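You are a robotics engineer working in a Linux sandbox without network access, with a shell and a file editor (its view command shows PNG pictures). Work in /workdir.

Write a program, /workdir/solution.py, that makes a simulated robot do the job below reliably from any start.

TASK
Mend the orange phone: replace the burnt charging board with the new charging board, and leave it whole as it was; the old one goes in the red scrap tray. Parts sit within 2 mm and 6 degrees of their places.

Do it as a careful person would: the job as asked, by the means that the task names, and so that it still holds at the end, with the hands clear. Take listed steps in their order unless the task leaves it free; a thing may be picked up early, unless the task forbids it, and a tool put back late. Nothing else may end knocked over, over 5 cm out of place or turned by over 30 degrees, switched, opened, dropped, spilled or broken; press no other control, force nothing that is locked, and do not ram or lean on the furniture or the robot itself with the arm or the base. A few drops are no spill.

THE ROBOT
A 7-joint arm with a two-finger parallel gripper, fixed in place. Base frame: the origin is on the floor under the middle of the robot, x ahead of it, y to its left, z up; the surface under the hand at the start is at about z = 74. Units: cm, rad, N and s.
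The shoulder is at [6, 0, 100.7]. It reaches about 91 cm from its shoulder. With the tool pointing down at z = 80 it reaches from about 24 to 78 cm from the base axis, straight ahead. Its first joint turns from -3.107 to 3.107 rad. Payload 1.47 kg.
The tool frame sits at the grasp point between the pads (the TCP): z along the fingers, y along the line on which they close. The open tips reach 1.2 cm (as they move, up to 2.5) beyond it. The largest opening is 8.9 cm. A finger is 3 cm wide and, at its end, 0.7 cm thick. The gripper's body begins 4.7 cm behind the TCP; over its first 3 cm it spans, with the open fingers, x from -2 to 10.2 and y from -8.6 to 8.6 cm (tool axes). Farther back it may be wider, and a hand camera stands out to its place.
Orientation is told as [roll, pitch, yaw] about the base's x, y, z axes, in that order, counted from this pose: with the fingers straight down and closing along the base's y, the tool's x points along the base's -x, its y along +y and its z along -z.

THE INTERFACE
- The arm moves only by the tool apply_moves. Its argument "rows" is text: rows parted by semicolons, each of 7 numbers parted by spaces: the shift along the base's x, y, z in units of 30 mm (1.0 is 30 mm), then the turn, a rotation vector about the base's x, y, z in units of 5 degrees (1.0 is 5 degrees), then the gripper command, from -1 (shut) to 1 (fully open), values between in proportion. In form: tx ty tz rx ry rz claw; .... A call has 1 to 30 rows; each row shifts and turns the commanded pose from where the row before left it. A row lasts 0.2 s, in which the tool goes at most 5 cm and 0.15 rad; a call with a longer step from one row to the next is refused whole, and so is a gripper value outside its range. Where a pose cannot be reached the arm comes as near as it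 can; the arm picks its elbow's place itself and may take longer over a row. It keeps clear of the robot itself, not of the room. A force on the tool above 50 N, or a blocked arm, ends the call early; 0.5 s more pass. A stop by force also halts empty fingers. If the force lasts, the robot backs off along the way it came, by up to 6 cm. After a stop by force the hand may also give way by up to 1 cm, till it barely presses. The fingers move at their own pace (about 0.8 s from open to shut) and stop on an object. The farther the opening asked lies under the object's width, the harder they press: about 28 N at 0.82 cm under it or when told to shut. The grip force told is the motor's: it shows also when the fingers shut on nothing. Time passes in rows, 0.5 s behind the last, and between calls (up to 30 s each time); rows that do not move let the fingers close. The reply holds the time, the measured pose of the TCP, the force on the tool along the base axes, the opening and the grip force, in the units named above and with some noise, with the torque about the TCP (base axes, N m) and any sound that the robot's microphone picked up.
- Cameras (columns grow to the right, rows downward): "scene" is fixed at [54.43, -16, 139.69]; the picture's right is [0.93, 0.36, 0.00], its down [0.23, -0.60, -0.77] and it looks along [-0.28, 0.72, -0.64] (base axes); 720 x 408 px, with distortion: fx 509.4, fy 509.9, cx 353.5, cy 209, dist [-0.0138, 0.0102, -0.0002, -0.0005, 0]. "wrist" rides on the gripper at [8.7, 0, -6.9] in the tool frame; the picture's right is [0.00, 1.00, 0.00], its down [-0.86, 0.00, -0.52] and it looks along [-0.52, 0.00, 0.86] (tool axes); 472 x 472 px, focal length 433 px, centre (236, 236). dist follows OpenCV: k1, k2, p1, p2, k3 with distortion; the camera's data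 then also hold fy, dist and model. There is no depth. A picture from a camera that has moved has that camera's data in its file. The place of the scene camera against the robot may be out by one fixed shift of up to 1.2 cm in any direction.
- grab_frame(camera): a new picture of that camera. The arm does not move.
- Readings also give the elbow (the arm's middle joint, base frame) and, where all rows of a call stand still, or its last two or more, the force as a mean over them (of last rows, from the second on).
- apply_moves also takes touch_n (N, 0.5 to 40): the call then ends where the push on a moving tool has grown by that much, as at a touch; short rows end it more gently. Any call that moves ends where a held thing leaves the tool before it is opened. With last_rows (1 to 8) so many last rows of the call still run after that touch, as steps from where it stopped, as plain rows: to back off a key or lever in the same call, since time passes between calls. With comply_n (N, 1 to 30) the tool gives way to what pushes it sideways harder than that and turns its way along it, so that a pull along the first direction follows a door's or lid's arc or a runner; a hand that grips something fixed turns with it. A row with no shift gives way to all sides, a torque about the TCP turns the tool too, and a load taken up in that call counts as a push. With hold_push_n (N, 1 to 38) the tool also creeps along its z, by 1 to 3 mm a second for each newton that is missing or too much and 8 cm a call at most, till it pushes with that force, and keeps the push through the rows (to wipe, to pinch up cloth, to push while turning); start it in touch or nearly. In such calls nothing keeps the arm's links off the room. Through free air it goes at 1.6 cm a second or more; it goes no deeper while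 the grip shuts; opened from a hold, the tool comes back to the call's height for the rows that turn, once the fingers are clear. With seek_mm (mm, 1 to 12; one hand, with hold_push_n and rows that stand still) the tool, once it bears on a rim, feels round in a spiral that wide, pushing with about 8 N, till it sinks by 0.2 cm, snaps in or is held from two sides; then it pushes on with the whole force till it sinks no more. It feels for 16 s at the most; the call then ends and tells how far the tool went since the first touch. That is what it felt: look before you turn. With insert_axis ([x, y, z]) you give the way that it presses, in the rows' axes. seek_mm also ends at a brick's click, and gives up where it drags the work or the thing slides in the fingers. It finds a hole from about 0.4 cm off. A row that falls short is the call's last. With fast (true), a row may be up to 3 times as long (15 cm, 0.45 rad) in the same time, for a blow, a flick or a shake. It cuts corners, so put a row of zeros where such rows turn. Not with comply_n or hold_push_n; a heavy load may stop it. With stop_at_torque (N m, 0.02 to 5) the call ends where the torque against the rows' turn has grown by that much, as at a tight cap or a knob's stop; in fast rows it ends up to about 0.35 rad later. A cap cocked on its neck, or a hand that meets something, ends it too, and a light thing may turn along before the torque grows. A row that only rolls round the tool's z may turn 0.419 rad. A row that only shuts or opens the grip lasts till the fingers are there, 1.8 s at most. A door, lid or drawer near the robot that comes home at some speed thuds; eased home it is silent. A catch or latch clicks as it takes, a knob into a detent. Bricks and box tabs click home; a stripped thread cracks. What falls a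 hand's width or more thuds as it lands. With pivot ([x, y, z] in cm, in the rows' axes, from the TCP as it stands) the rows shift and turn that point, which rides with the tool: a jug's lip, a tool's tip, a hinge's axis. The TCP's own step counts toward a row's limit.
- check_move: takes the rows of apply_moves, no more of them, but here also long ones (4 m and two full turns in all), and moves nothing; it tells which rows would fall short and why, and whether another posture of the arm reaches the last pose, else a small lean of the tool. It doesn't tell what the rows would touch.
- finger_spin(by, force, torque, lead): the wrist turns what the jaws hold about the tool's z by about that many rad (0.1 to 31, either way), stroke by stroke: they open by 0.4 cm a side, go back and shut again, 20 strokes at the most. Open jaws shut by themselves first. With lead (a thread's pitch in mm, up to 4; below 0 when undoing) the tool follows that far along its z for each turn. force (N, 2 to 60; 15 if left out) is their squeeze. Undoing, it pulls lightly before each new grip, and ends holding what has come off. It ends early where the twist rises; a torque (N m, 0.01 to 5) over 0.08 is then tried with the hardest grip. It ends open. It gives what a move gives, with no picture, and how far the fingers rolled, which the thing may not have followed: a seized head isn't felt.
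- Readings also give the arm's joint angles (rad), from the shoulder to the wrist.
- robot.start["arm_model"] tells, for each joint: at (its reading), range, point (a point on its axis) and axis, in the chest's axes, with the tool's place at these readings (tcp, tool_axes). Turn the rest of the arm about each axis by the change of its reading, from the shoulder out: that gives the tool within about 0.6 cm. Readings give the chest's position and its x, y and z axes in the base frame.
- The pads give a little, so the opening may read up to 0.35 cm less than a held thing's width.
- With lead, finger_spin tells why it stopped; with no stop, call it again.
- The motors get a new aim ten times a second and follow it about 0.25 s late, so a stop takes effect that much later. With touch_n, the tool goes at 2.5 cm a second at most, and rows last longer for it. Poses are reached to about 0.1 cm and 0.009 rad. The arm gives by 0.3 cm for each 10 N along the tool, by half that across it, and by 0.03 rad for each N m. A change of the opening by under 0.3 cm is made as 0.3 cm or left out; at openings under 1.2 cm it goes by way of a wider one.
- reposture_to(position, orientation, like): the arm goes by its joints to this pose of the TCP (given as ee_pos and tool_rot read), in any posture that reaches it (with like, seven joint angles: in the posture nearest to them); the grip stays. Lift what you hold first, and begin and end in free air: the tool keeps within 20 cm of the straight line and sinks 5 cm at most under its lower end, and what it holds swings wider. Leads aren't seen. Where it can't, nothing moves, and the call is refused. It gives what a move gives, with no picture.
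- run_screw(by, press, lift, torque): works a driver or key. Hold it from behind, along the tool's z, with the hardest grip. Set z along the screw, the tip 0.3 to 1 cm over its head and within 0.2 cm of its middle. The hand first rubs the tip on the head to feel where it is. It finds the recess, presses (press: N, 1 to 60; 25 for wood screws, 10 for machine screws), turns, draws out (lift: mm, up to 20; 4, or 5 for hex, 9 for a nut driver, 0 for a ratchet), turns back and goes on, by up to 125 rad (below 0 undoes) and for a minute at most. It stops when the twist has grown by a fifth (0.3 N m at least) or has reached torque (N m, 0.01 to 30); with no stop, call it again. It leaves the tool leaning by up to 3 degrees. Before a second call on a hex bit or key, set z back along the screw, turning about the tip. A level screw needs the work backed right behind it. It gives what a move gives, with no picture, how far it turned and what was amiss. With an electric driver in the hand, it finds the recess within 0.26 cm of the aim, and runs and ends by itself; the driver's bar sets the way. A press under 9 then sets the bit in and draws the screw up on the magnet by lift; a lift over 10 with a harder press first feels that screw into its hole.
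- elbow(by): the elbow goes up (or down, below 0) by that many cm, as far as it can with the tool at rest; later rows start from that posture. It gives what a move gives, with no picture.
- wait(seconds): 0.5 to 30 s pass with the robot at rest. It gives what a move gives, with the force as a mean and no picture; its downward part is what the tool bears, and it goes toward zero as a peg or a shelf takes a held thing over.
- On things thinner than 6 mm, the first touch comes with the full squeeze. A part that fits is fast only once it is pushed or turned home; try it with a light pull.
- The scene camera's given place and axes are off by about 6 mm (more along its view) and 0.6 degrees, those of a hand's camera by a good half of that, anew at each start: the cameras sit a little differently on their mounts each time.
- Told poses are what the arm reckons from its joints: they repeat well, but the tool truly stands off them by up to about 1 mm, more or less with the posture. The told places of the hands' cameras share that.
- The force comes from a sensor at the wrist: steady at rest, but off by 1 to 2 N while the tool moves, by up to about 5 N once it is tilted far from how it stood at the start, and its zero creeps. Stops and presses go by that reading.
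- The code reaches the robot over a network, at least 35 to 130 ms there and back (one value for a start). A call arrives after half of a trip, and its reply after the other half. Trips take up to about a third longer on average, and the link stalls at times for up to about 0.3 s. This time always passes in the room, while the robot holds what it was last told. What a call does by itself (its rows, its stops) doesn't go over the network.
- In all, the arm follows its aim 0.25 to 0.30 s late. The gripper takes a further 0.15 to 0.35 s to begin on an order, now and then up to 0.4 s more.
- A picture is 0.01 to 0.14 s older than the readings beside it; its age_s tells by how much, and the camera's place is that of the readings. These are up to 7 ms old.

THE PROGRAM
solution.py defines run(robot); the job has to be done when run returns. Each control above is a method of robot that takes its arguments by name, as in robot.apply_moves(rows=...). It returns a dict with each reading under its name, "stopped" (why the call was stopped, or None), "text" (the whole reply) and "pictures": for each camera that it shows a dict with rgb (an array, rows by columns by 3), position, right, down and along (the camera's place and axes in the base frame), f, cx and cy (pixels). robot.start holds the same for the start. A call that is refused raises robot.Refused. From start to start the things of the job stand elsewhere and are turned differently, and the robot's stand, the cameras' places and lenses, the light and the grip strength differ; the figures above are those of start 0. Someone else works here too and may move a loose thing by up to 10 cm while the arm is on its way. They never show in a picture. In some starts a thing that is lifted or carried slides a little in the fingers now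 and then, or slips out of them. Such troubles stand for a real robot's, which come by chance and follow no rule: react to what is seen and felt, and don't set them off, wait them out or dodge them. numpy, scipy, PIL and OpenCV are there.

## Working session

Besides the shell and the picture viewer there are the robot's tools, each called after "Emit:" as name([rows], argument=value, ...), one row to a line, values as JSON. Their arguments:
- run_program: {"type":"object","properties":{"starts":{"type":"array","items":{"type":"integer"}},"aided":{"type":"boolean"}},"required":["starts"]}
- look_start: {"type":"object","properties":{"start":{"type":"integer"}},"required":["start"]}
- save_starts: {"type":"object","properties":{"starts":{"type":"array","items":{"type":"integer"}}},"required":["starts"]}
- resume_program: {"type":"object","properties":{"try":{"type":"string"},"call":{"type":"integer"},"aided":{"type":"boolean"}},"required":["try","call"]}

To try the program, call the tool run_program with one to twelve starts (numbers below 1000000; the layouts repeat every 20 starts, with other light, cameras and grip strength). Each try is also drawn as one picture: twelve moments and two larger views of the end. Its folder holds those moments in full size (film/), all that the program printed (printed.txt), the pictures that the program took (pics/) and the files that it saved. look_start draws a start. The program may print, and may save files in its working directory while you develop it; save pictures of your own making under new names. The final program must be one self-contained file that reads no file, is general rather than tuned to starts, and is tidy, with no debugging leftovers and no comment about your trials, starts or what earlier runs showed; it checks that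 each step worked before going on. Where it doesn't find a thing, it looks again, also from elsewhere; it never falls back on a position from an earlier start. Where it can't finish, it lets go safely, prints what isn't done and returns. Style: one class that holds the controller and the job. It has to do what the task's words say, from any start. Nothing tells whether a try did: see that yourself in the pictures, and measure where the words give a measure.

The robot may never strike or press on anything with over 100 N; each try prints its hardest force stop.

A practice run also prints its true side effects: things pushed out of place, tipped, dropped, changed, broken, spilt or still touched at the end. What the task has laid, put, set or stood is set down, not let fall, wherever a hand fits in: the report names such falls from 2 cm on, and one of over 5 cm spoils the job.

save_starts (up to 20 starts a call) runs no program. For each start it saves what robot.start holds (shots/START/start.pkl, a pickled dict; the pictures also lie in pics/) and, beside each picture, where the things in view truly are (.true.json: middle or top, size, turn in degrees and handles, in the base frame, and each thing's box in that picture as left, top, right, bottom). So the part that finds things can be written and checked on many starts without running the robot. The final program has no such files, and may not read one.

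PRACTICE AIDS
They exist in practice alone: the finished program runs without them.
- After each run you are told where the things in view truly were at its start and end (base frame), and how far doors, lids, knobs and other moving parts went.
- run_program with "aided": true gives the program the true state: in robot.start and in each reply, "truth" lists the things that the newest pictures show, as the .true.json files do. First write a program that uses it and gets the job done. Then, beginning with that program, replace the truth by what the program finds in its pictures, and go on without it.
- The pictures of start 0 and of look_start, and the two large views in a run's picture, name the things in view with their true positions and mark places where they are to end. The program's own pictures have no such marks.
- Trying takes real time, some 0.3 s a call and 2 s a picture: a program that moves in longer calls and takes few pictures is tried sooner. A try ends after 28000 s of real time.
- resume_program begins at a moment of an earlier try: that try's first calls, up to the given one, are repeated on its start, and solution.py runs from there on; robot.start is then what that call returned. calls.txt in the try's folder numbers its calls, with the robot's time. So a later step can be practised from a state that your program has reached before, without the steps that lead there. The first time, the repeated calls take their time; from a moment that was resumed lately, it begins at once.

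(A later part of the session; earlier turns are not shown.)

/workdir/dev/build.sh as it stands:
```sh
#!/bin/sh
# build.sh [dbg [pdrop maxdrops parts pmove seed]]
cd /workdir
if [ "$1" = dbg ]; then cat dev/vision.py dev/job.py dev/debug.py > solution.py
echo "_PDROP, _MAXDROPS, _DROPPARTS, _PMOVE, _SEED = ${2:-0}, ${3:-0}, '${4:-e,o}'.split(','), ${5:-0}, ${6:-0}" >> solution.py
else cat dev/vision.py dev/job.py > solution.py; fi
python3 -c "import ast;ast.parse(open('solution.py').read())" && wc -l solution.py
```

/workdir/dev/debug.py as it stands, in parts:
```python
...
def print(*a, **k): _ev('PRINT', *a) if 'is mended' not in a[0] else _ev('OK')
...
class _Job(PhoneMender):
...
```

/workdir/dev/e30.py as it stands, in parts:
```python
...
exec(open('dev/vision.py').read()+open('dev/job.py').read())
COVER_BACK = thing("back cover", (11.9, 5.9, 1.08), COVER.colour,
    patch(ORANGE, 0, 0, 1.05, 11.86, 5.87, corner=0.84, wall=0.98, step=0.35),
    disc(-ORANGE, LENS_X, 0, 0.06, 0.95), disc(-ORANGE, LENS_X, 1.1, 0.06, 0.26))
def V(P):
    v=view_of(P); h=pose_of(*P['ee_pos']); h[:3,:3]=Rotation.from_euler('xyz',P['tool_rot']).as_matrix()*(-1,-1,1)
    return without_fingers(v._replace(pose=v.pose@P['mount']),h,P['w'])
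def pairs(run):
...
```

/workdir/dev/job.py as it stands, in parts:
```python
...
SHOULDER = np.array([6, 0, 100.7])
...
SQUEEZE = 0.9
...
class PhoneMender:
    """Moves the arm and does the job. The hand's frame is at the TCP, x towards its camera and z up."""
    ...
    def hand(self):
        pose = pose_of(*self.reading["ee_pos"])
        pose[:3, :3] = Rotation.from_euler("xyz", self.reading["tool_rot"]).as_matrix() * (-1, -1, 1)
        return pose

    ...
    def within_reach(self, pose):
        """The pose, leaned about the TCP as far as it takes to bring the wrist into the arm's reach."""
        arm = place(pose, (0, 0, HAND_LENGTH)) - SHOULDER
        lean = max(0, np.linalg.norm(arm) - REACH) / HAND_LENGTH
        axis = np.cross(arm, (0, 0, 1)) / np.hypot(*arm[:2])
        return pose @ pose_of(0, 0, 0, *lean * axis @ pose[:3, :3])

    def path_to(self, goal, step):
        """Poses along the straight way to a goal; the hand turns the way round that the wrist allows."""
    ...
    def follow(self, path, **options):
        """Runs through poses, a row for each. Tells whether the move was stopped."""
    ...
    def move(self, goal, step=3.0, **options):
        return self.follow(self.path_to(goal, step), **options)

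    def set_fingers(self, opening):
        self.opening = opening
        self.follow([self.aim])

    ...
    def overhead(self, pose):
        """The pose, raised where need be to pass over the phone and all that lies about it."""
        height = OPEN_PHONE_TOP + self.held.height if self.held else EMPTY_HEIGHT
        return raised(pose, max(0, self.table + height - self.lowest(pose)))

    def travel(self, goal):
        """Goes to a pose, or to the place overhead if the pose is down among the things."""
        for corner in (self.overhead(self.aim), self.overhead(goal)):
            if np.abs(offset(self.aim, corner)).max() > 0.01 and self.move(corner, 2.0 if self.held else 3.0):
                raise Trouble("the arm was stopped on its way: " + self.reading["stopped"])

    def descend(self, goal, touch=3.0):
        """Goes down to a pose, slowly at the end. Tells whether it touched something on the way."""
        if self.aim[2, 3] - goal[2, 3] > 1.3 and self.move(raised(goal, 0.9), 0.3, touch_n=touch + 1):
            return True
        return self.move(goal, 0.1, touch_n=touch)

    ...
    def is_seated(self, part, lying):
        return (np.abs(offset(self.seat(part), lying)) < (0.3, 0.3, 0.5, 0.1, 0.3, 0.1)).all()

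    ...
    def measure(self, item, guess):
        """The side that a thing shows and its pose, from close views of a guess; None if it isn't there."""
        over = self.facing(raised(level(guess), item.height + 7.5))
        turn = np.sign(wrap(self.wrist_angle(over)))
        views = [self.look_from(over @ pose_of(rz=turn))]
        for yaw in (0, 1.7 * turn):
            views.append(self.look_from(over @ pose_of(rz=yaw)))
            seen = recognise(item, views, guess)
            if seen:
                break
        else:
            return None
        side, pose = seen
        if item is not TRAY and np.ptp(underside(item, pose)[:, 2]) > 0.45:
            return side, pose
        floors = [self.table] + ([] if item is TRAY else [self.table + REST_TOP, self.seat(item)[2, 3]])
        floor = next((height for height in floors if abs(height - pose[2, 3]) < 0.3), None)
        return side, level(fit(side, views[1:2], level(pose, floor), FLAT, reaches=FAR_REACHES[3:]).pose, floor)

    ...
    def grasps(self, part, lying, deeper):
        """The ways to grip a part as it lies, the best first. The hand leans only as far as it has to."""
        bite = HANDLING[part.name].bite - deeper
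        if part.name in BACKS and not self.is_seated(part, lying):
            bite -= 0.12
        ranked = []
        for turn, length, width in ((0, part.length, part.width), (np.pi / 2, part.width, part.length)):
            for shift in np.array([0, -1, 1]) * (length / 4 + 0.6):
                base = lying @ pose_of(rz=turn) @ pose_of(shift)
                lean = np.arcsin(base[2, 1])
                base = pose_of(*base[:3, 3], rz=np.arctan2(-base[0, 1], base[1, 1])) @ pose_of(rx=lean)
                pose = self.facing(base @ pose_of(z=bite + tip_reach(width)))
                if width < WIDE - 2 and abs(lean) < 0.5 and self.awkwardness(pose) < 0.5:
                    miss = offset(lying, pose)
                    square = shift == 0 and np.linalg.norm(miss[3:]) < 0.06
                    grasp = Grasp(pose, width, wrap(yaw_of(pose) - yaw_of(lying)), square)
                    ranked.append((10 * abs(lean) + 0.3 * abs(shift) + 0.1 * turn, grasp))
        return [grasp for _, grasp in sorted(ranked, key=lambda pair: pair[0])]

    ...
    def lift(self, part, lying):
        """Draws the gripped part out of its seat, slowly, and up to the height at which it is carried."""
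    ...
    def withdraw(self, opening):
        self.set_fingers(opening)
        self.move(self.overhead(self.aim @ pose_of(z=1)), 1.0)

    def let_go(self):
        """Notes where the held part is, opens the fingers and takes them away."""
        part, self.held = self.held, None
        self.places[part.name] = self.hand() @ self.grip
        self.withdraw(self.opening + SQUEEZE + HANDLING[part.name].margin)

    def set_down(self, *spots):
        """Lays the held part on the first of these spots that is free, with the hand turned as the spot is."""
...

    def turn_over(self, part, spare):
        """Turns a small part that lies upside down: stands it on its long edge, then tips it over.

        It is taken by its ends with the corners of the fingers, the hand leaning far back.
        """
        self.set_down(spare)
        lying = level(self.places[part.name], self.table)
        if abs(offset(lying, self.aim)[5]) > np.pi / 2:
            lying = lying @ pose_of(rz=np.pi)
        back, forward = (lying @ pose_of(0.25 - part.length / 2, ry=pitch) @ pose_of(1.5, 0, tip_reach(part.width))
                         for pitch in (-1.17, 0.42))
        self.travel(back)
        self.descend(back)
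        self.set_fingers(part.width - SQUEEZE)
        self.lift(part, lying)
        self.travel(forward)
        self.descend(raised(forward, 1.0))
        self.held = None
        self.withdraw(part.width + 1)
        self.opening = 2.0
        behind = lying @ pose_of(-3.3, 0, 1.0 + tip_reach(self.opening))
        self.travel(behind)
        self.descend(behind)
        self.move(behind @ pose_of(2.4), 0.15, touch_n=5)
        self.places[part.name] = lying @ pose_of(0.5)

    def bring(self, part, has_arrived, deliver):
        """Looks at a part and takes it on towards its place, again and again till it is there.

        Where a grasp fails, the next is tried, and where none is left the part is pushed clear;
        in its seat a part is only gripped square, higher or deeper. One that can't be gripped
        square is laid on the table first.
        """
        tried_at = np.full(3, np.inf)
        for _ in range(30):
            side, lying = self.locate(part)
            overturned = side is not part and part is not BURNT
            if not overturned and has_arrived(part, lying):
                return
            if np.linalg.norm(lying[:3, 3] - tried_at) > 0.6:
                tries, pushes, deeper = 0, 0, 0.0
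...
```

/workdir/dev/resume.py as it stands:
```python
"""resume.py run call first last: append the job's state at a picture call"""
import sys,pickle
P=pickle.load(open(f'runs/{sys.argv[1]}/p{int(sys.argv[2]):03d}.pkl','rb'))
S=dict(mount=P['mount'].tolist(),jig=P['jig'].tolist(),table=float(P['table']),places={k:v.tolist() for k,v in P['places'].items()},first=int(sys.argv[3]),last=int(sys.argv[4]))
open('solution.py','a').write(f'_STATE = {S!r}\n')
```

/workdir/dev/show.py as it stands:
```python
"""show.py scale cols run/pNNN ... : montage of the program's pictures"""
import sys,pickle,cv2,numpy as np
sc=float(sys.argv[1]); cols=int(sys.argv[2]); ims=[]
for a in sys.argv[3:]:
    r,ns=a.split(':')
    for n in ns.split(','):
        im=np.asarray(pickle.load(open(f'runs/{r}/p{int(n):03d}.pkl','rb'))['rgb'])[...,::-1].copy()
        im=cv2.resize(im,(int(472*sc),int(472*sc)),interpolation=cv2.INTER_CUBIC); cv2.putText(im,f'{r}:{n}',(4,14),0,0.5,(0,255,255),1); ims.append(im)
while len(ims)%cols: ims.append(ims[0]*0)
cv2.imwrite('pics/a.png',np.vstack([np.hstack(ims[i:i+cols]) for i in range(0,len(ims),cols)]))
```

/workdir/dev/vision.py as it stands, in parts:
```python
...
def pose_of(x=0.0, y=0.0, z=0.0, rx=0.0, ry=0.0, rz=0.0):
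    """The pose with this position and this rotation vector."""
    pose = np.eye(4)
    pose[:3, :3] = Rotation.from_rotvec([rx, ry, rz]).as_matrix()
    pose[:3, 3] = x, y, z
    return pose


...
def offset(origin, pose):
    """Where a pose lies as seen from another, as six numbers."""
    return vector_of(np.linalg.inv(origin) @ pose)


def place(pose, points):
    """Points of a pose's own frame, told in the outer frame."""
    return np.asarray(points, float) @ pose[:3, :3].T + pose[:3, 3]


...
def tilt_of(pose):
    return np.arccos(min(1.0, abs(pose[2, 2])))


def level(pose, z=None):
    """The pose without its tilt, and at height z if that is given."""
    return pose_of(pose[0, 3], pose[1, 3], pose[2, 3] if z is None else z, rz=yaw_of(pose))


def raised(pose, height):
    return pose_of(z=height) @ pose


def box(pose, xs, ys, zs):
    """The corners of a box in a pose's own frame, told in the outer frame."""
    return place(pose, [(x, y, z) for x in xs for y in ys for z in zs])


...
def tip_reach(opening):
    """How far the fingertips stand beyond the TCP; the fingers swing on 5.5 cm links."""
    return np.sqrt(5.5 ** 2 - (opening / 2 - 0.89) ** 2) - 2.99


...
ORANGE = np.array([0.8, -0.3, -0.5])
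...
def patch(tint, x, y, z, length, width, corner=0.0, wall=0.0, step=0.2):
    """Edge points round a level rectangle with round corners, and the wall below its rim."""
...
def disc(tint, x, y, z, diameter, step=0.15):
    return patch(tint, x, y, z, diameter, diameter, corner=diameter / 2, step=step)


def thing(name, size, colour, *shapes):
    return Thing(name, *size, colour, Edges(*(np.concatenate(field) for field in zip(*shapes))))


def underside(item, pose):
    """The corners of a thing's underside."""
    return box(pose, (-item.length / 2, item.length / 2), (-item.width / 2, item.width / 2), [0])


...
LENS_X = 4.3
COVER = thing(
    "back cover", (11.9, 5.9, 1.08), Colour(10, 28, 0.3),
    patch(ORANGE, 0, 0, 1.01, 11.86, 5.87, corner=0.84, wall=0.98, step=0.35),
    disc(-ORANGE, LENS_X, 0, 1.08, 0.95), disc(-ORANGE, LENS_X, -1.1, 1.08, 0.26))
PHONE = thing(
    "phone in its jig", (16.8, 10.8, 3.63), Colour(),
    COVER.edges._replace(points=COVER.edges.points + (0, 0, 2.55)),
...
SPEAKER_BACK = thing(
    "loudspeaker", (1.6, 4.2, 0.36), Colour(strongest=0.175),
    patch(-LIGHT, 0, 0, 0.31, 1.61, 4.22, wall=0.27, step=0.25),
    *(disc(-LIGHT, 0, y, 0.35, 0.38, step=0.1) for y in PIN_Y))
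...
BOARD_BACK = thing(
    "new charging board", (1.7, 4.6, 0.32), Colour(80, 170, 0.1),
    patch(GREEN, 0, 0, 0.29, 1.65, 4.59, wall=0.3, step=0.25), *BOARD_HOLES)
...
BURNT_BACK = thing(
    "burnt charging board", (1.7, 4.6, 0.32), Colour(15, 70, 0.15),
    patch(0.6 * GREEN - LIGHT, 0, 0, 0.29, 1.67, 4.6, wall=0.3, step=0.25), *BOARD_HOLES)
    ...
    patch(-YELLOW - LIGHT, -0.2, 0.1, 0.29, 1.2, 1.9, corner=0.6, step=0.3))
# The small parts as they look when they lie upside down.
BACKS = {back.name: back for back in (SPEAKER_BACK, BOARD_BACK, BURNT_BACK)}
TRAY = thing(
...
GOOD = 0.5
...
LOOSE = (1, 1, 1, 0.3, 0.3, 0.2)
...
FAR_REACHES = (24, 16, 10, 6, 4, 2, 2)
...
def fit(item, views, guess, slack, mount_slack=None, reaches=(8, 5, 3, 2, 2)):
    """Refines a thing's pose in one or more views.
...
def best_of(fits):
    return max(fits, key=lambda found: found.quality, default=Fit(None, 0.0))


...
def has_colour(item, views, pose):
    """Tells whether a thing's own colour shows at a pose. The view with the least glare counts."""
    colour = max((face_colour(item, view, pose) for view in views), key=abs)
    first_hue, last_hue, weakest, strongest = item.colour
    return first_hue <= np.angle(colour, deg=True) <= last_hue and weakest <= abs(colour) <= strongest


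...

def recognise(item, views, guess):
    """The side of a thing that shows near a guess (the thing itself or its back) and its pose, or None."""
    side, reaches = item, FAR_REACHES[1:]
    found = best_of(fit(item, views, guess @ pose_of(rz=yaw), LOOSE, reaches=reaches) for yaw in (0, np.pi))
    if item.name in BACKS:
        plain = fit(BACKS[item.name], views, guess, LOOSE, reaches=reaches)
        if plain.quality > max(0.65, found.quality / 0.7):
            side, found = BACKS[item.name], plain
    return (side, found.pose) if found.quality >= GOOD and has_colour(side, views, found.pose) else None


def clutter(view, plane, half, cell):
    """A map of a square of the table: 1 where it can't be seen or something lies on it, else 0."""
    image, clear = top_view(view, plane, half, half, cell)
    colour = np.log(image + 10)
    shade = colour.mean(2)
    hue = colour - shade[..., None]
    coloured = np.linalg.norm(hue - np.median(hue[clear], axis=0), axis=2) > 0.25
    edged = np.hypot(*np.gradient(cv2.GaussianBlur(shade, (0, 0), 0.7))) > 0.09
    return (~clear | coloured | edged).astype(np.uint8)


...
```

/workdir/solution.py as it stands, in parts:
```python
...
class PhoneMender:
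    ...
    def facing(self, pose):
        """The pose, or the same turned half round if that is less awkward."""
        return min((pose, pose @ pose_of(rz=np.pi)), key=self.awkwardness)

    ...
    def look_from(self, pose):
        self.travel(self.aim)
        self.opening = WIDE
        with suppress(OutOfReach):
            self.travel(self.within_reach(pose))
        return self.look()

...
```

```bash
cd /workdir && python3 - <<'E'
p='dev/vision.py'; s=open(p).read()
s=s.replace('''PHONE = thing(
''','''COVER_BACK = thing(
    "back cover", (11.9, 5.9, 1.08), COVER.colour,
    patch(ORANGE, 0, 0, 1.05, 11.86, 5.87, corner=0.84, wall=0.98, step=0.35),
    disc(-ORANGE, LENS_X, 0, 0.06, 0.95), disc(-ORANGE, LENS_X, 1.1, 0.06, 0.26))
PHONE = thing(
''')
s=s.replace('''# The small parts as they look when they lie upside down.
BACKS = {back.name: back for back in (SPEAKER_BACK, BOARD_BACK, BURNT_BACK)}''','''# The parts as they look when they lie upside down.
BACKS = {back.name: back for back in (COVER_BACK, SPEAKER_BACK, BOARD_BACK, BURNT_BACK)}''')
s=s.replace('''def underside(item, pose):''','''def is_small(item):
    return item.height < 0.5


def underside(item, pose):''')
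old=s[s.index('def recognise('):s.index('def clutter(')]
new='''def recognise(item, views, guess):
    """The side of a thing that shows near a guess (the thing itself or its back) and its pose, or None.

    A small part's back is its face without the details, so it has to fit far better to be believed.
    """
    def fit_either_way(side):
        return best_of(fit(side, views, guess @ pose_of(rz=yaw), LOOSE, reaches=FAR_REACHES[1:]) for yaw in (0, np.pi))

    side, found = item, fit_either_way(item)
    if item.name in BACKS:
        back = fit_either_way(BACKS[item.name])
        if back.quality > max(0.65, found.quality / (0.7 if is_small(item) else 0.95)):
            side, found = BACKS[item.name], back
    return (side, found.pose) if found.quality >= GOOD and has_colour(side, views, found.pose) else None


'''
s=s.replace(old,new)
open(p,'w').write(s)

p='dev/job.py'; s=open(p).read()
s=s.replace("        if part.name in BACKS and not self.is_seated(part, lying):","        if is_small(part) and not self.is_seated(part, lying):")
old=s[s.index('    def turn_over(self'):s.index('    def bring(self')]
new='''    def turn_over(self, part, spare):
        """Turns a part that lies upside down: lays it on a spare spot and takes it anew, the hand leaning back."""
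        self.set_down(spare)
        lying = level(self.places[part.name], self.table)
        if abs(offset(lying, self.aim)[5]) > np.pi / 2:
            lying = lying @ pose_of(rz=np.pi)
        inset, pitch = (0.25, -1.17) if is_small(part) else (2.3, -0.93)
        on_corners = pose_of(1.5, 0, tip_reach(part.width))
        back = lying @ pose_of(inset - part.length / 2, ry=pitch) @ on_corners
        self.travel(back)
        self.descend(back)
        self.set_fingers(part.width - SQUEEZE)
        self.lift(part, lying)
        if is_small(part):
            self.tip_over(part, lying, on_corners)
        else:
            self.swing_over(part, lying, on_corners, part.length - inset)

    def tip_over(self, part, lying, on_corners):
        """Stands the held small part on its long edge and tips it over with the fingertips."""
        forward = lying @ pose_of(0.25 - part.length / 2, ry=0.42) @ on_corners
        self.travel(forward)
        self.descend(raised(forward, 1.0))
        self.held = None
        self.withdraw(part.width + 1)
        self.opening = 2.0
        behind = lying @ pose_of(-3.3, 0, 1.0 + tip_reach(self.opening))
        self.travel(behind)
        self.descend(behind)
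        self.move(behind @ pose_of(2.4), 0.15, touch_n=5)
        self.places[part.name] = lying @ pose_of(0.5)

    def swing_over(self, part, lying, on_corners, radius):
        """Swings the held long part past the upright and lowers it about its far end; it pivots between the pads."""
        foot = lying @ pose_of(-part.length / 2)
        arc = [foot @ pose_of(radius * np.cos(angle), 0, 0.2 + radius * np.sin(angle), ry=0.73 * angle) @ on_corners
               for angle in np.linspace(1.28, 0, 30)]
        self.travel(arc[0])
        self.descend(arc[0])
        self.follow(arc, touch_n=20)
        self.grip = np.linalg.inv(self.hand()) @ lying
        self.let_go()

'''
s=s.replace(old,new)
open(p,'w').write(s)
E
awk 'length>120{print FILENAME": "FNR": "length}' dev/vision.py dev/job.py; dev/build.sh dbg; python3 dev/resume.py 041_start314 46 0 0; grep -n "^4[0-7] " runs/041_start314/log.txt | cut -c1-120
```

```text
1226 solution.py
55:40 PIC measure<locate<locate<work_through
58:41 t64 travel<sightings<locate<locate<work_through [31.81, 43.99, 91.17] tip 89.96 F [-0.3, 0.1, 0.4] w 8.88 ff 0.0 q
59:42 PIC sightings<locate<locate<work_through
62:43 t67 travel<measure<locate<locate<work_through [27.44, 46.04, 82.74] tip 81.53 F [0.2, -0.1, 0.5] w 8.88 ff 0.2 q7 
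63:44 PIC measure<locate<locate<work_through
64:45 t69 travel<measure<locate<locate<work_through [27.4, 46.06, 82.69] tip 81.48 F [-0.1, 0.2, 0.4] w 8.88 ff 0.2 q7 0
65:46 PIC measure<locate<locate<work_through
70:47 t71 travel<free_spot<work_through [26.89, 46.69, 101.07] tip 99.86 F [-0.1, 0.2, 0.1] w 8.88 ff 0.0 q7 0.4  
```

Emit:
resume_program(try="041_start314", call=35, aided=true)

```text
start 314: the program ran to its end; ended at 420 s after 195 calls; force stops 0; side effects: none; picture: runs/043_start314/film.png
truly, at the start (base frame, cm): new charging board middle [43.3, 30.8, 75.3], turned 57.0 degrees; orange back cover middle [33.9, 39.6, 77.1], turned -45.0 degrees; mend scrap top [18.0, 61.9, 74.4], turned -42.0 degrees; red scrap tray middle [18.0, 61.9, 75.2], turned -42.0 degrees
truly, at the end (base frame, cm): new charging board middle [43.3, 30.8, 75.3], turned 57.0 degrees; white battery middle [33.4, 39.0, 77.2], turned -45.0 degrees; inner frame middle [33.9, 39.6, 77.0], turned -45.0 degrees; orange back cover middle [22.7, 29.7, 74.5], turned -136.0 degrees; mend scrap top [18.0, 61.9, 74.4], turned -42.0 degrees; ribbed parts rest middle [48.4, 27.6, 74.5], turned -33.0 degrees; red scrap tray middle [18.0, 61.9, 75.2], turned -42.0 degrees; phone leaflet middle [46.5, 58.2, 87.3], turned -48.0 degrees
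12 BACK back cover [0.1 9.1 0. ] | 12 TILTED back cover 180 [0.1 9.1 0. ] | 19 GRASP back cover turn 0 shift 0.0 lean 0 BLOCKED | 25 BACK back cover [0.1 9.1 0. ] | 25 TILTED back cover 180 [0.1 9.1 0. ] | 32 GRASP back cover turn 0 shift 3.6 lean 0 BLOCKED | 38 BACK back cover [0.1 9.2 0. ] | 38 TILTED back cover 180 [0.1 9.2 0. ] | 46 GRASP back cover turn -180 shift 3.6 lean 0 BLOCKED | 52 BACK back cover [0.1 9.1 0. ] | 52 TILTED back cover 180 [0.1 9.1 0. ] | 52 PUSH back cover 0 | 60 MOVED orange back cover ([27.6, 46.1, 74.5], 134.0, 180) -> ([21.8, 40.5, 74.5], 134.0, 180) | 62 BACK back cover [-8.   9.2  0. ] | 62 TILTED back cover 180 [-8.   9.2  0. ] | 72 GRASP back cover turn 0 shift 0.0 lean 0 BLOCKED | 78 BACK back cover [-8.   9.2  0. ] | 78 TILTED back cover 180 [-8.   9.2  0. ] | 85 GRASP back cover turn 0 shift 3.6 lean 0 ok | 96 BACK back cover [-6.7 17.6  0. ] | 96 TILTED back cover 180 [-6.7 17.6  0. ] | 105 TURN back cover [-15.    0.7] | 107 STOP descend<set_down<turn_over<turn_over<work_through back cover [22.85, 29.46, 77.85] row 11 SLIP t | 113 BACK back cover [-14.9   0.6   0.4] | 113 MISLOCATED back cover [ 0.02 -0.03  0.45] | 113 TILTED back cover 180 [-14.9   0.6   0.4] | 128 MOVED orange back cover ([22.9, 29.5, 74.5], -135.0, 180) -> ([23.3, 29.9, 74.5], -135.0, 180) | 130 BACK back cover [-14.3   0.6   0.3] | 130 MISLOCATED back cover [ 0.   -0.06  0.36] | 130 TILTED back cover 180 [-14.3   0.6   0.3] | 138 GRASP back cover turn 0 shift 3.6 lean 8 ok | 144 MOVED orange back cover ([23.3, 29.9, 74.5], -135.0, 180) -> ([23.6, 30.3, 74.5], -133.0, 180) | 146 BACK back cover [-13.9   0.6   0. ] | 146 TILTED back cover 180 [-13.9   0.6   0. ] | 153 GRASP back cover turn 0 shift -3.6 lean 0 ok | 164 BACK back cover [-0.8 11.7  0. ] | 164 TILTED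 back cover 180 [-0.8 11.7  0. ] | 174 TURN back cover [-15.    0.7] | OK
END bababababa tries 10 felt []
```

```bash
cd /workdir && sed -n '/^111 PIC/,/^114 /p;/^128 PIC/,/^131 /p' runs/043_start314/log.txt | cut -c1-170; sed -n '/EVENT 174 TURN/,$p' runs/043_start314/log.txt | grep -v "fit " | cut -c1-200; python3 dev/show.py 0.68 4 043_start314:111,113,128,130
```

```text
111 PIC measure<locate<locate<work_through
        TRUE orange back cover [22.9, 29.5, 74.5] -135.0 180 [74.0, 75.1]
112 t253 travel<measure<locate<locate<work_through [22.9, 29.3, 84.16] tip 82.95 F [0.3, -0.2, 0.0] w 8.88 ff 0.1 q7 -1.4  
113 PIC measure<locate<locate<work_through
   fit best_of<fit_either_way<recognise<measure<locate back cover: [22.99 29.52 74.45] yaw 135.1 tilt 9.1 q 0.68 
   fit best_of<fit_either_way<recognise<measure<locate back cover: [22.99 29.52 74.45] yaw -44.9 tilt 9.2 q 0.67 
   fit best_of<fit_either_way<recognise<measure<locate back cover (back): [22.98 29.53 74.42] yaw 135.1 tilt 9.2 q 0.77 
   fit best_of<fit_either_way<recognise<measure<locate back cover (back): [23.00 29.52 74.42] yaw -44.9 tilt 9.2 q 0.71 
EVENT 113 BACK back cover [-14.9   0.6   0.4]
   LOCATED back cover rel [-14.87   0.59   0.4 ] [22.98 29.53 74.42] yaw 135.1 tilt 9.2 err [ 0.02 -0.03  0.45] dyaw 0.1 true tilt 180
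EVENT 113 MISLOCATED back cover [ 0.02 -0.03  0.45]
EVENT 113 TILTED back cover 180 [-14.9   0.6   0.4]
114 t256 travel<free_spot<work_through [26.98, 46.61, 101.03] tip 99.82 F [0.4, -0.3, 0.2] w 8.88 ff 0.1 q7 0.4  
128 PIC measure<locate<locate<work_through
        TRUE orange back cover [23.3, 29.9, 74.5] -135.0 180 [74.0, 75.1]
EVENT 128 MOVED orange back cover ([22.9, 29.5, 74.5], -135.0, 180) -> ([23.3, 29.9, 74.5], -135.0, 180)
129 t282 travel<measure<locate<locate<work_through [23.01, 29.49, 82.95] tip 81.74 F [0.3, -0.2, 0.2] w 8.88 ff 0.0 q7 -1.4  
130 PIC measure<locate<locate<work_through
   fit best_of<fit_either_way<recognise<measure<locate back cover: [23.38 29.88 74.38] yaw 134.9 tilt 8.7 q 0.67 
   fit best_of<fit_either_way<recognise<measure<locate back cover: [23.38 29.88 74.38] yaw -45.1 tilt 8.7 q 0.65 
   fit best_of<fit_either_way<recognise<measure<locate back cover (back): [23.36 29.90 74.32] yaw 134.9 tilt 8.5 q 0.75 
   fit best_of<fit_either_way<recognise<measure<locate back cover (back): [23.38 29.89 74.33] yaw -45.1 tilt 8.6 q 0.69 
EVENT 130 BACK back cover [-14.3   0.6   0.3]
   LOCATED back cover rel [-14.34   0.59   0.3 ] [23.36 29.90 74.32] yaw 134.9 tilt 8.5 err [ 0.   -0.06  0.36] dyaw -0.1 true tilt 180
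EVENT 130 MISLOCATED back cover [ 0.   -0.06  0.36]
EVENT 130 TILTED back cover 180 [-14.3   0.6   0.3]
131 t286 travel<free_spot<work_through [26.87, 46.67, 101.03] tip 99.82 F [0.4, -0.3, 0.2] w 8.88 ff 0.1 q7 0.4  
EVENT 174 TURN back cover [-15.    0.7]
175 t372 travel<set_down<turn_over<turn_over<work_through [22.77, 29.48, 80.91] tip 78.80 F [0.5, -0.5, 0.3] w 5.91 ff 23.8 q7 -1.4  
176 t375 descend<set_down<turn_over<turn_over<work_through [22.75, 29.54, 76.91] tip 74.80 F [0.6, -0.3, 0.3] w 5.91 ff 23.5 q7 -1.3  
177 t377 descend<set_down<turn_over<turn_over<work_through [22.75, 29.55, 76.32] tip 74.21 F [0.6, -0.1, 0.5] w 5.91 ff 23.5 q7 -1.3  TOUCH
178 t378 set_fingers<withdraw<let_go<set_down<turn_over [22.75, 29.54, 76.32] tip 74.63 F [0.5, -0.2, 0.2] w 7.57 ff 0.1 q7 -1.3  
179 t380 withdraw<let_go<set_down<turn_over<turn_over [22.74, 29.56, 82.08] tip 80.39 F [0.5, -0.2, 0.3] w 7.57 ff 0.0 q7 -1.4  
180 t382 travel<turn_over<turn_over<work_through [25.89, 26.38, 82.21] tip 80.52 F [0.8, 0.0, 0.2] w 7.57 ff 0.0 q7 -2.7  
181 t386 descend<turn_over<turn_over<work_through [25.86, 26.47, 77.43] tip 75.74 F [1.0, -0.1, 0.4] w 7.57 ff 0.1 q7 -2.8  
182 t389 descend<turn_over<turn_over<work_through [25.8, 26.45, 76.51] tip 74.82 F [0.9, -0.3, 0.3] w 7.57 ff 0.0 q7 -2.8  
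183 t390 set_fingers<turn_over<turn_over<work_through [25.81, 26.45, 76.52] tip 74.41 F [0.9, -0.3, 1.0] w 5.91 ff 22.3 q7 -2.8  
184 t394 lift<lift<turn_over<turn_over<work_through [26.43, 25.82, 81.16] tip 79.05 F [1.0, -0.2, 0.0] w 5.91 ff 22.3 q7 -2.7  
185 t398 travel<swing_over<turn_over<turn_over<work_through [23.2, 29.13, 87.94] tip 85.83 F [0.6, -0.4, 0.6] w 5.91 ff 27.7 q7 -0.4  
186 t401 descend<swing_over<turn_over<turn_over<work_through [23.2, 29.09, 84.6] tip 82.49 F [0.7, -0.5, 0.6] w 5.91 ff 27.9 q7 -0.3  
187 t403 descend<swing_over<turn_over<turn_over<work_through [23.17, 29.09, 83.7] tip 81.59 F [0.5, -0.3, 1.1] w 5.91 ff 27.5 q7 -0.3  
188 t410 swing_over<turn_over<turn_over<work_through [19.1, 33.29, 76.76] tip 74.65 F [-0.7, 1.8, 3.6] w 5.91 ff 27.6 q7 -1.0  
189 t412 set_fingers<withdraw<let_go<swing_over<turn_over [19.1, 33.27, 76.74] tip 75.04 F [0.7, -0.2, 0.6] w 7.52 ff 0.2 q7 -1.0  
190 t414 withdraw<let_go<swing_over<turn_over<turn_over [19.09, 33.19, 82.23] tip 80.53 F [0.8, -0.3, 0.2] w 7.52 ff 0.1 q7 -1.3  
191 t416 travel<measure<locate<locate<work_through [22.67, 29.47, 82.84] tip 81.63 F [0.7, -0.2, 0.3] w 8.88 ff 0.2 q7 -0.6  
192 PIC measure<locate<locate<work_through
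        TRUE orange back cover [22.7, 29.7, 74.5] -136.0 0 [74.0, 75.1]
193 t418 travel<measure<locate<locate<work_through [22.71, 29.5, 82.82] tip 81.61 F [0.9, -0.1, 0.2] w 8.88 ff 0.1 q7 -1.5  
194 PIC measure<locate<locate<work_through
   LOCATED back cover rel [-14.99   0.89   0.  ] [22.68 29.65 74.02] yaw -45.9 tilt 0.0 err [-0.02 -0.05  0.06] dyaw 0.1 true tilt 0
195 t420 stand_clear [22.7, 29.53, 92.25] tip 91.04 F [0.8, -0.3, -0.1] w 8.88 ff 0.0 q7 -1.6  
EVENT OK
```

View /workdir/pics/a.png

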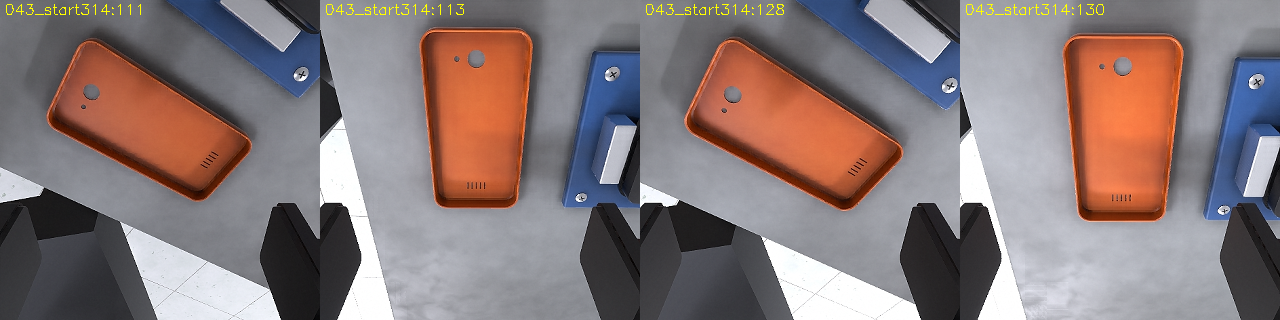

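```bash
cd /workdir && python3 - <<'E'
p='dev/vision.py'; s=open(p).read()
old=s[s.index('def recognise('):s.index('def clutter(')]
new='''def recognise(item, views, guesses):
    """The side of a thing that shows near some guesses (the thing itself or its back) and its pose, or None.

    A small part's back is its face without the details, so it has to fit far better to be believed.
    """
    def fit_either_way(side):
        return best_of(fit(side, views, guess @ pose_of(rz=yaw), LOOSE, reaches=FAR_REACHES[1:])
                       for guess in guesses for yaw in (0, np.pi))

    side, found = item, fit_either_way(item)
    if item.name in BACKS:
        back = fit_either_way(BACKS[item.name])
        if back.quality > max(0.65, found.quality / (0.7 if is_small(item) else 0.95)):
            side, found = BACKS[item.name], back
    return (side, found.pose) if found.quality >= GOOD and has_colour(side, views, found.pose) else None


'''
s=s.replace(old,new)
open(p,'w').write(s)
p='dev/job.py'; s=open(p).read()
s=s.replace('''            seen = recognise(item, views, guess)
''','''            seen = recognise(item, views, [guess] if is_small(item) else [guess, level(guess, self.table)])
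''')
open(p,'w').write(s)
E
grep -n "PIC\|LOCATED" runs/041_start316/log.txt | sed -n 8,20p | cut -c1-130
```

```text
32:   LOCATED back cover rel [ 0.01 -0.    2.55] [47.01 3.98 76.56] yaw -0.0 tilt 0.0 err [ 0.01 -0.02  0.  ] dyaw -0.0 true tilt 
34:22 PIC free_spot<work_through
48:37 PIC measure<locate<locate<work_through
52:39 PIC measure<locate<locate<work_through
56:   LOCATED back cover rel [-0.97 11.46  0.  ] [46.05 15.45 74.01] yaw -0.1 tilt 0.0 err [ 0.05 -0.05  0.05] dyaw -0.1 true tilt
58:41 PIC measure<locate<locate<work_through
60:43 PIC measure<locate<locate<work_through
64:   LOCATED inner frame rel [-0.05 -0.01  2.55] [46.96 3.97 76.56] yaw 0.0 tilt 0.0 err [-0.04 -0.03  0.03] dyaw 0.0 true tilt 0
66:45 PIC free_spot<work_through
80:61 PIC measure<locate<locate<work_through
84:63 PIC measure<locate<locate<work_through
88:   LOCATED inner frame rel [-14.03  11.22   0.  ] [32.99 15.22 74.01] yaw -0.1 tilt 0.0 err [-0.11  0.02 -0.02] dyaw -0.1 true 
90:65 PIC measure<locate<locate<work_through
```

```bash
cd /workdir && dev/build.sh dbg; python3 dev/resume.py 041_start316 43 1 1; cat >> solution.py <<'E'
_FLIP = (1,)
def _once(self, part, spare, _t=_Job.turn_over):
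    _t(self, part, self.jig @ pose_of(-14.5, 3, rz=np.pi / 2))
    p = level(self.places[part.name])
    for yaw in (0, 1.0, -1.0): self.look_from(self.facing(raised(p, 8.5)) @ pose_of(rz=yaw))
    self.look_from(self.jig @ pose_of(-10, 3, 17))
    raise KeyError
_Job.turn_over = _once
E
```

```text
1227 solution.py
```

Emit:
resume_program(try="041_start316", call=43, aided=true)

```text
start 316: the program ran to its end; ended at 145 s after 41 calls; force stops 0; side effects: none; picture: runs/044_start316/film.png
truly, at the start (base frame, cm): new charging board middle [38.3, -9.9, 75.3], turned 0.0 degrees; orange back cover middle [47.0, 4.0, 77.1], turned -90.0 degrees; mend scrap top [51.5, 31.0, 74.4], turned -87.0 degrees; red scrap tray middle [51.5, 31.0, 75.2], turned -87.0 degrees; phone leaflet middle [71.8, 12.9, 87.3], turned -91.0 degrees
truly, at the end (base frame, cm): new charging board middle [38.3, -9.9, 75.3], turned 0.0 degrees; loudspeaker middle [42.4, 4.0, 77.2], turned -90.0 degrees; white battery middle [30.9, 7.0, 74.3], turned -2.0 degrees; inner frame middle [32.6, 7.0, 75.0], turned 0.0 degrees; orange back cover middle [46.0, 15.5, 74.5], turned -90.0 degrees; burnt charging board middle [42.4, 4.0, 76.8], turned -90.0 degrees; mend scrap top [51.5, 31.0, 74.4], turned -87.0 degrees; ribbed parts rest middle [38.2, -15.9, 74.5], turned -90.0 degrees; red scrap tray middle [51.5, 31.0, 75.2], turned -87.0 degrees; phone leaflet middle [71.8, 12.9, 87.3], turned -91.0 degrees
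16 TURN inner frame [-14.5   3. ] | EXC KeyError()
END II tries 1 felt []
```

```bash
cd /workdir && dev/build.sh; ls runs/044_start316/*.pkl | xargs -n1 basename | tr '\n' ' '; grep "TRUE white\|TRUE inner" runs/044_start316/log.txt; python3 dev/show.py 0.68 4 044_start316:$(ls runs/044_start316/*.pkl | tail -4 | sed 's/.*p0*\([0-9]*\).pkl/\1/' | paste -sd,)
```

```text
1076 solution.py
p002.pkl p004.pkl p006.pkl p034.pkl p036.pkl p038.pkl p040.pkl         TRUE white battery [46.2, 4.0, 77.2] -90.0 0 [76.9, 77.5]
        TRUE inner frame [47.0, 4.0, 77.0] -90.0 0 [76.6, 77.5]
        TRUE white battery [30.9, 7.0, 74.3] -2.0 180 [74.0, 74.6]
        TRUE inner frame [32.6, 7.0, 75.0] 0.0 174 [74.0, 76.0]
```

View /workdir/pics/a.png

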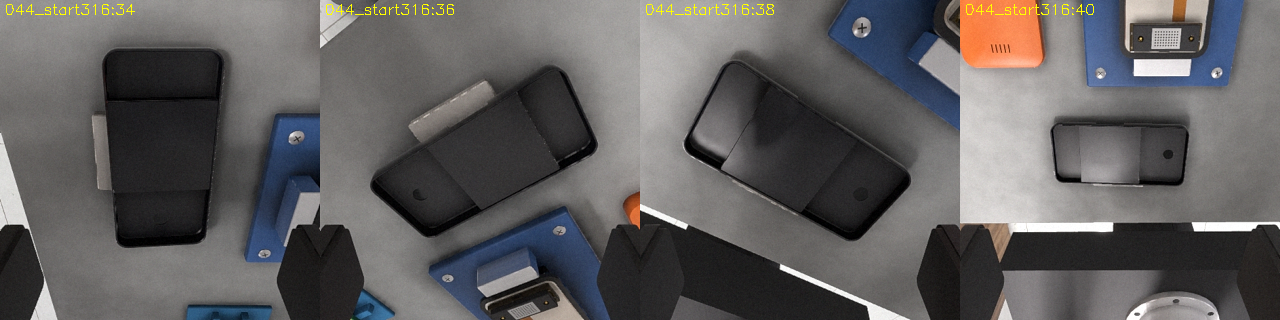

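```bash
cd /workdir && python3 - <<'E'
import glob,re,numpy as np
n=0
for f in sorted(glob.glob('runs/0*/log.txt')):
    L=open(f).read()
    drops=len(re.findall(r'EVENT \d+ INJECT inner',L)); slips=len(re.findall(r'EVENT \d+ STOP \S+ inner frame',L))
    if not drops+slips: continue
    b=fr=None; offs=[]; tilts=[]
    for l in L.split('\n'):
        m=re.match(r'\s+TRUE (white battery|inner frame) \[([^\]]+)\] (\S+) (\S+)',l)
        if m:
            v=(np.array(eval(m.group(2))),float(m.group(3)),float(m.group(4)))
            if m.group(1)[0]=='w': b=v
            else:
                fr=v; tilts.append(v[2])
                if b is not None: offs.append(round(float(np.linalg.norm(b[0]-fr[0])),1))
    n+=drops+slips
    print(f.split('/')[1],'staged',drops,'real',slips,'max tilt',max(tilts),'battery offsets',sorted(set(offs)))
print(n)
E
grep -h "EVENT.*STOP.*SLIP\|EVENT.*STOP.*held thing left" runs/0*/log.txt | awk '{print $5,$6}' | sed 's/\[.*//' | sort | uniq -c; ls -d runs/0*/log.txt | wc -l
```

```text
021_start15 staged 0 real 1 max tilt 0.0 battery offsets [0.8, 0.9]
023_start20 staged 3 real 0 max tilt 4.0 battery offsets [0.9]
023_start23 staged 1 real 0 max tilt 4.0 battery offsets [0.8]
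023_start25 staged 2 real 0 max tilt 9.0 battery offsets [0.8, 0.9]
028_start20 staged 3 real 0 max tilt 28.0 battery offsets [0.7, 0.8]
028_start23 staged 1 real 0 max tilt 29.0 battery offsets [0.7, 0.8, 0.9]
028_start26 staged 1 real 0 max tilt 10.0 battery offsets [0.8]
034_start205 staged 0 real 1 max tilt 7.0 battery offsets [0.8, 0.9]
034_start206 staged 2 real 0 max tilt 6.0 battery offsets [0.8, 0.9]
034_start209 staged 1 real 0 max tilt 0.0 battery offsets [0.7, 0.8, 0.9]
034_start211 staged 2 real 1 max tilt 30.0 battery offsets [0.8, 0.9]
034_start212 staged 1 real 0 max tilt 6.0 battery offsets [0.8, 0.9]
034_start213 staged 1 real 0 max tilt 8.0 battery offsets [0.8, 0.9]
034_start214 staged 1 real 0 max tilt 5.0 battery offsets [0.7, 0.8, 0.9]
034_start215 staged 2 real 0 max tilt 7.0 battery offsets [0.7, 0.8, 0.9]
041_start216 staged 1 real 0 max tilt 5.0 battery offsets [0.8, 0.9]
041_start312 staged 1 real 0 max tilt 7.0 battery offsets [0.8]
041_start317 staged 1 real 0 max tilt 3.0 battery offsets [0.8, 0.9]
041_start319 staged 2 real 0 max tilt 10.0 battery offsets [0.7, 0.8, 0.9]
041_start500009 staged 1 real 0 max tilt 0.0 battery offsets [0.8, 0.9]
30
      6 None 
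      5 back cover
      6 burnt charging
      3 inner frame
      8 loudspeaker 
      2 new charging
71
```

```bash
cd /workdir && python3 - <<'E'
import numpy as np
exec(open('dev/vision.py').read()+open('dev/job.py').read())
class R: start=dict(ee_pos=[30,30,90],tool_rot=[0,0,0]); 
R.start['joint angles']=[0]*7
j=PhoneMender(R); part=COVER
lying=pose_of(30,30,74,rz=2.3); oc=pose_of(1.5,0,tip_reach(5.9)); back=lying@pose_of(2.3-5.95,ry=-0.93)@oc
j.held,j.grip,j.opening=part,np.linalg.inv(back)@lying,5.0
j.aim=j.overhead(back@pose_of(z=1))
a=1.28; r=9.6; goal=lying@pose_of(-5.95)@pose_of(r*np.cos(a),0,0.2+r*np.sin(a),ry=0.73*a)@oc
print([round(box(p@j.grip,(-5.95,5.95),(-3,3),(0,1.08))[:,2].min()-74,1) for p in j.path_to(j.overhead(goal),2)])
print('camera corner',[round(float(place(lying@pose_of(-5.95)@pose_of(r*np.cos(a),0,0.2+r*np.sin(a),ry=0.73*a)@oc,(10.2,0,4.7))[2]-74),1) for a in np.linspace(1.28,0,8)])
p=pose_of(25,75,84,rz=1.0); q=j.within_reach(p); print(np.linalg.norm(place(p,(0,0,24.7))-SHOULDER),np.linalg.norm(place(q,(0,0,24.7))-SHOULDER),tilt_of(q))
E
cp dev/job.py dev/job_v7.py; cp dev/vision.py dev/vision_v7.py; dev/build.sh dbg 0.8 2 cover 0.25 5
```

```text
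[np.float64(3.7), np.float64(3.0), np.float64(2.3), np.float64(1.7), np.float64(1.2), np.float64(0.8), np.float64(0.6), np.float64(0.5), np.float64(0.6), np.float64(0.9), np.float64(1.3), np.float64(1.9), np.float64(2.5), np.float64(3.3), np.float64(4.2)]
camera corner [4.0, 5.1, 5.9, 6.5, 6.9, 7.1, 7.1, 7.0]
77.78174593052023 71.0256235455147 0.27456461257166953
1227 solution.py
```

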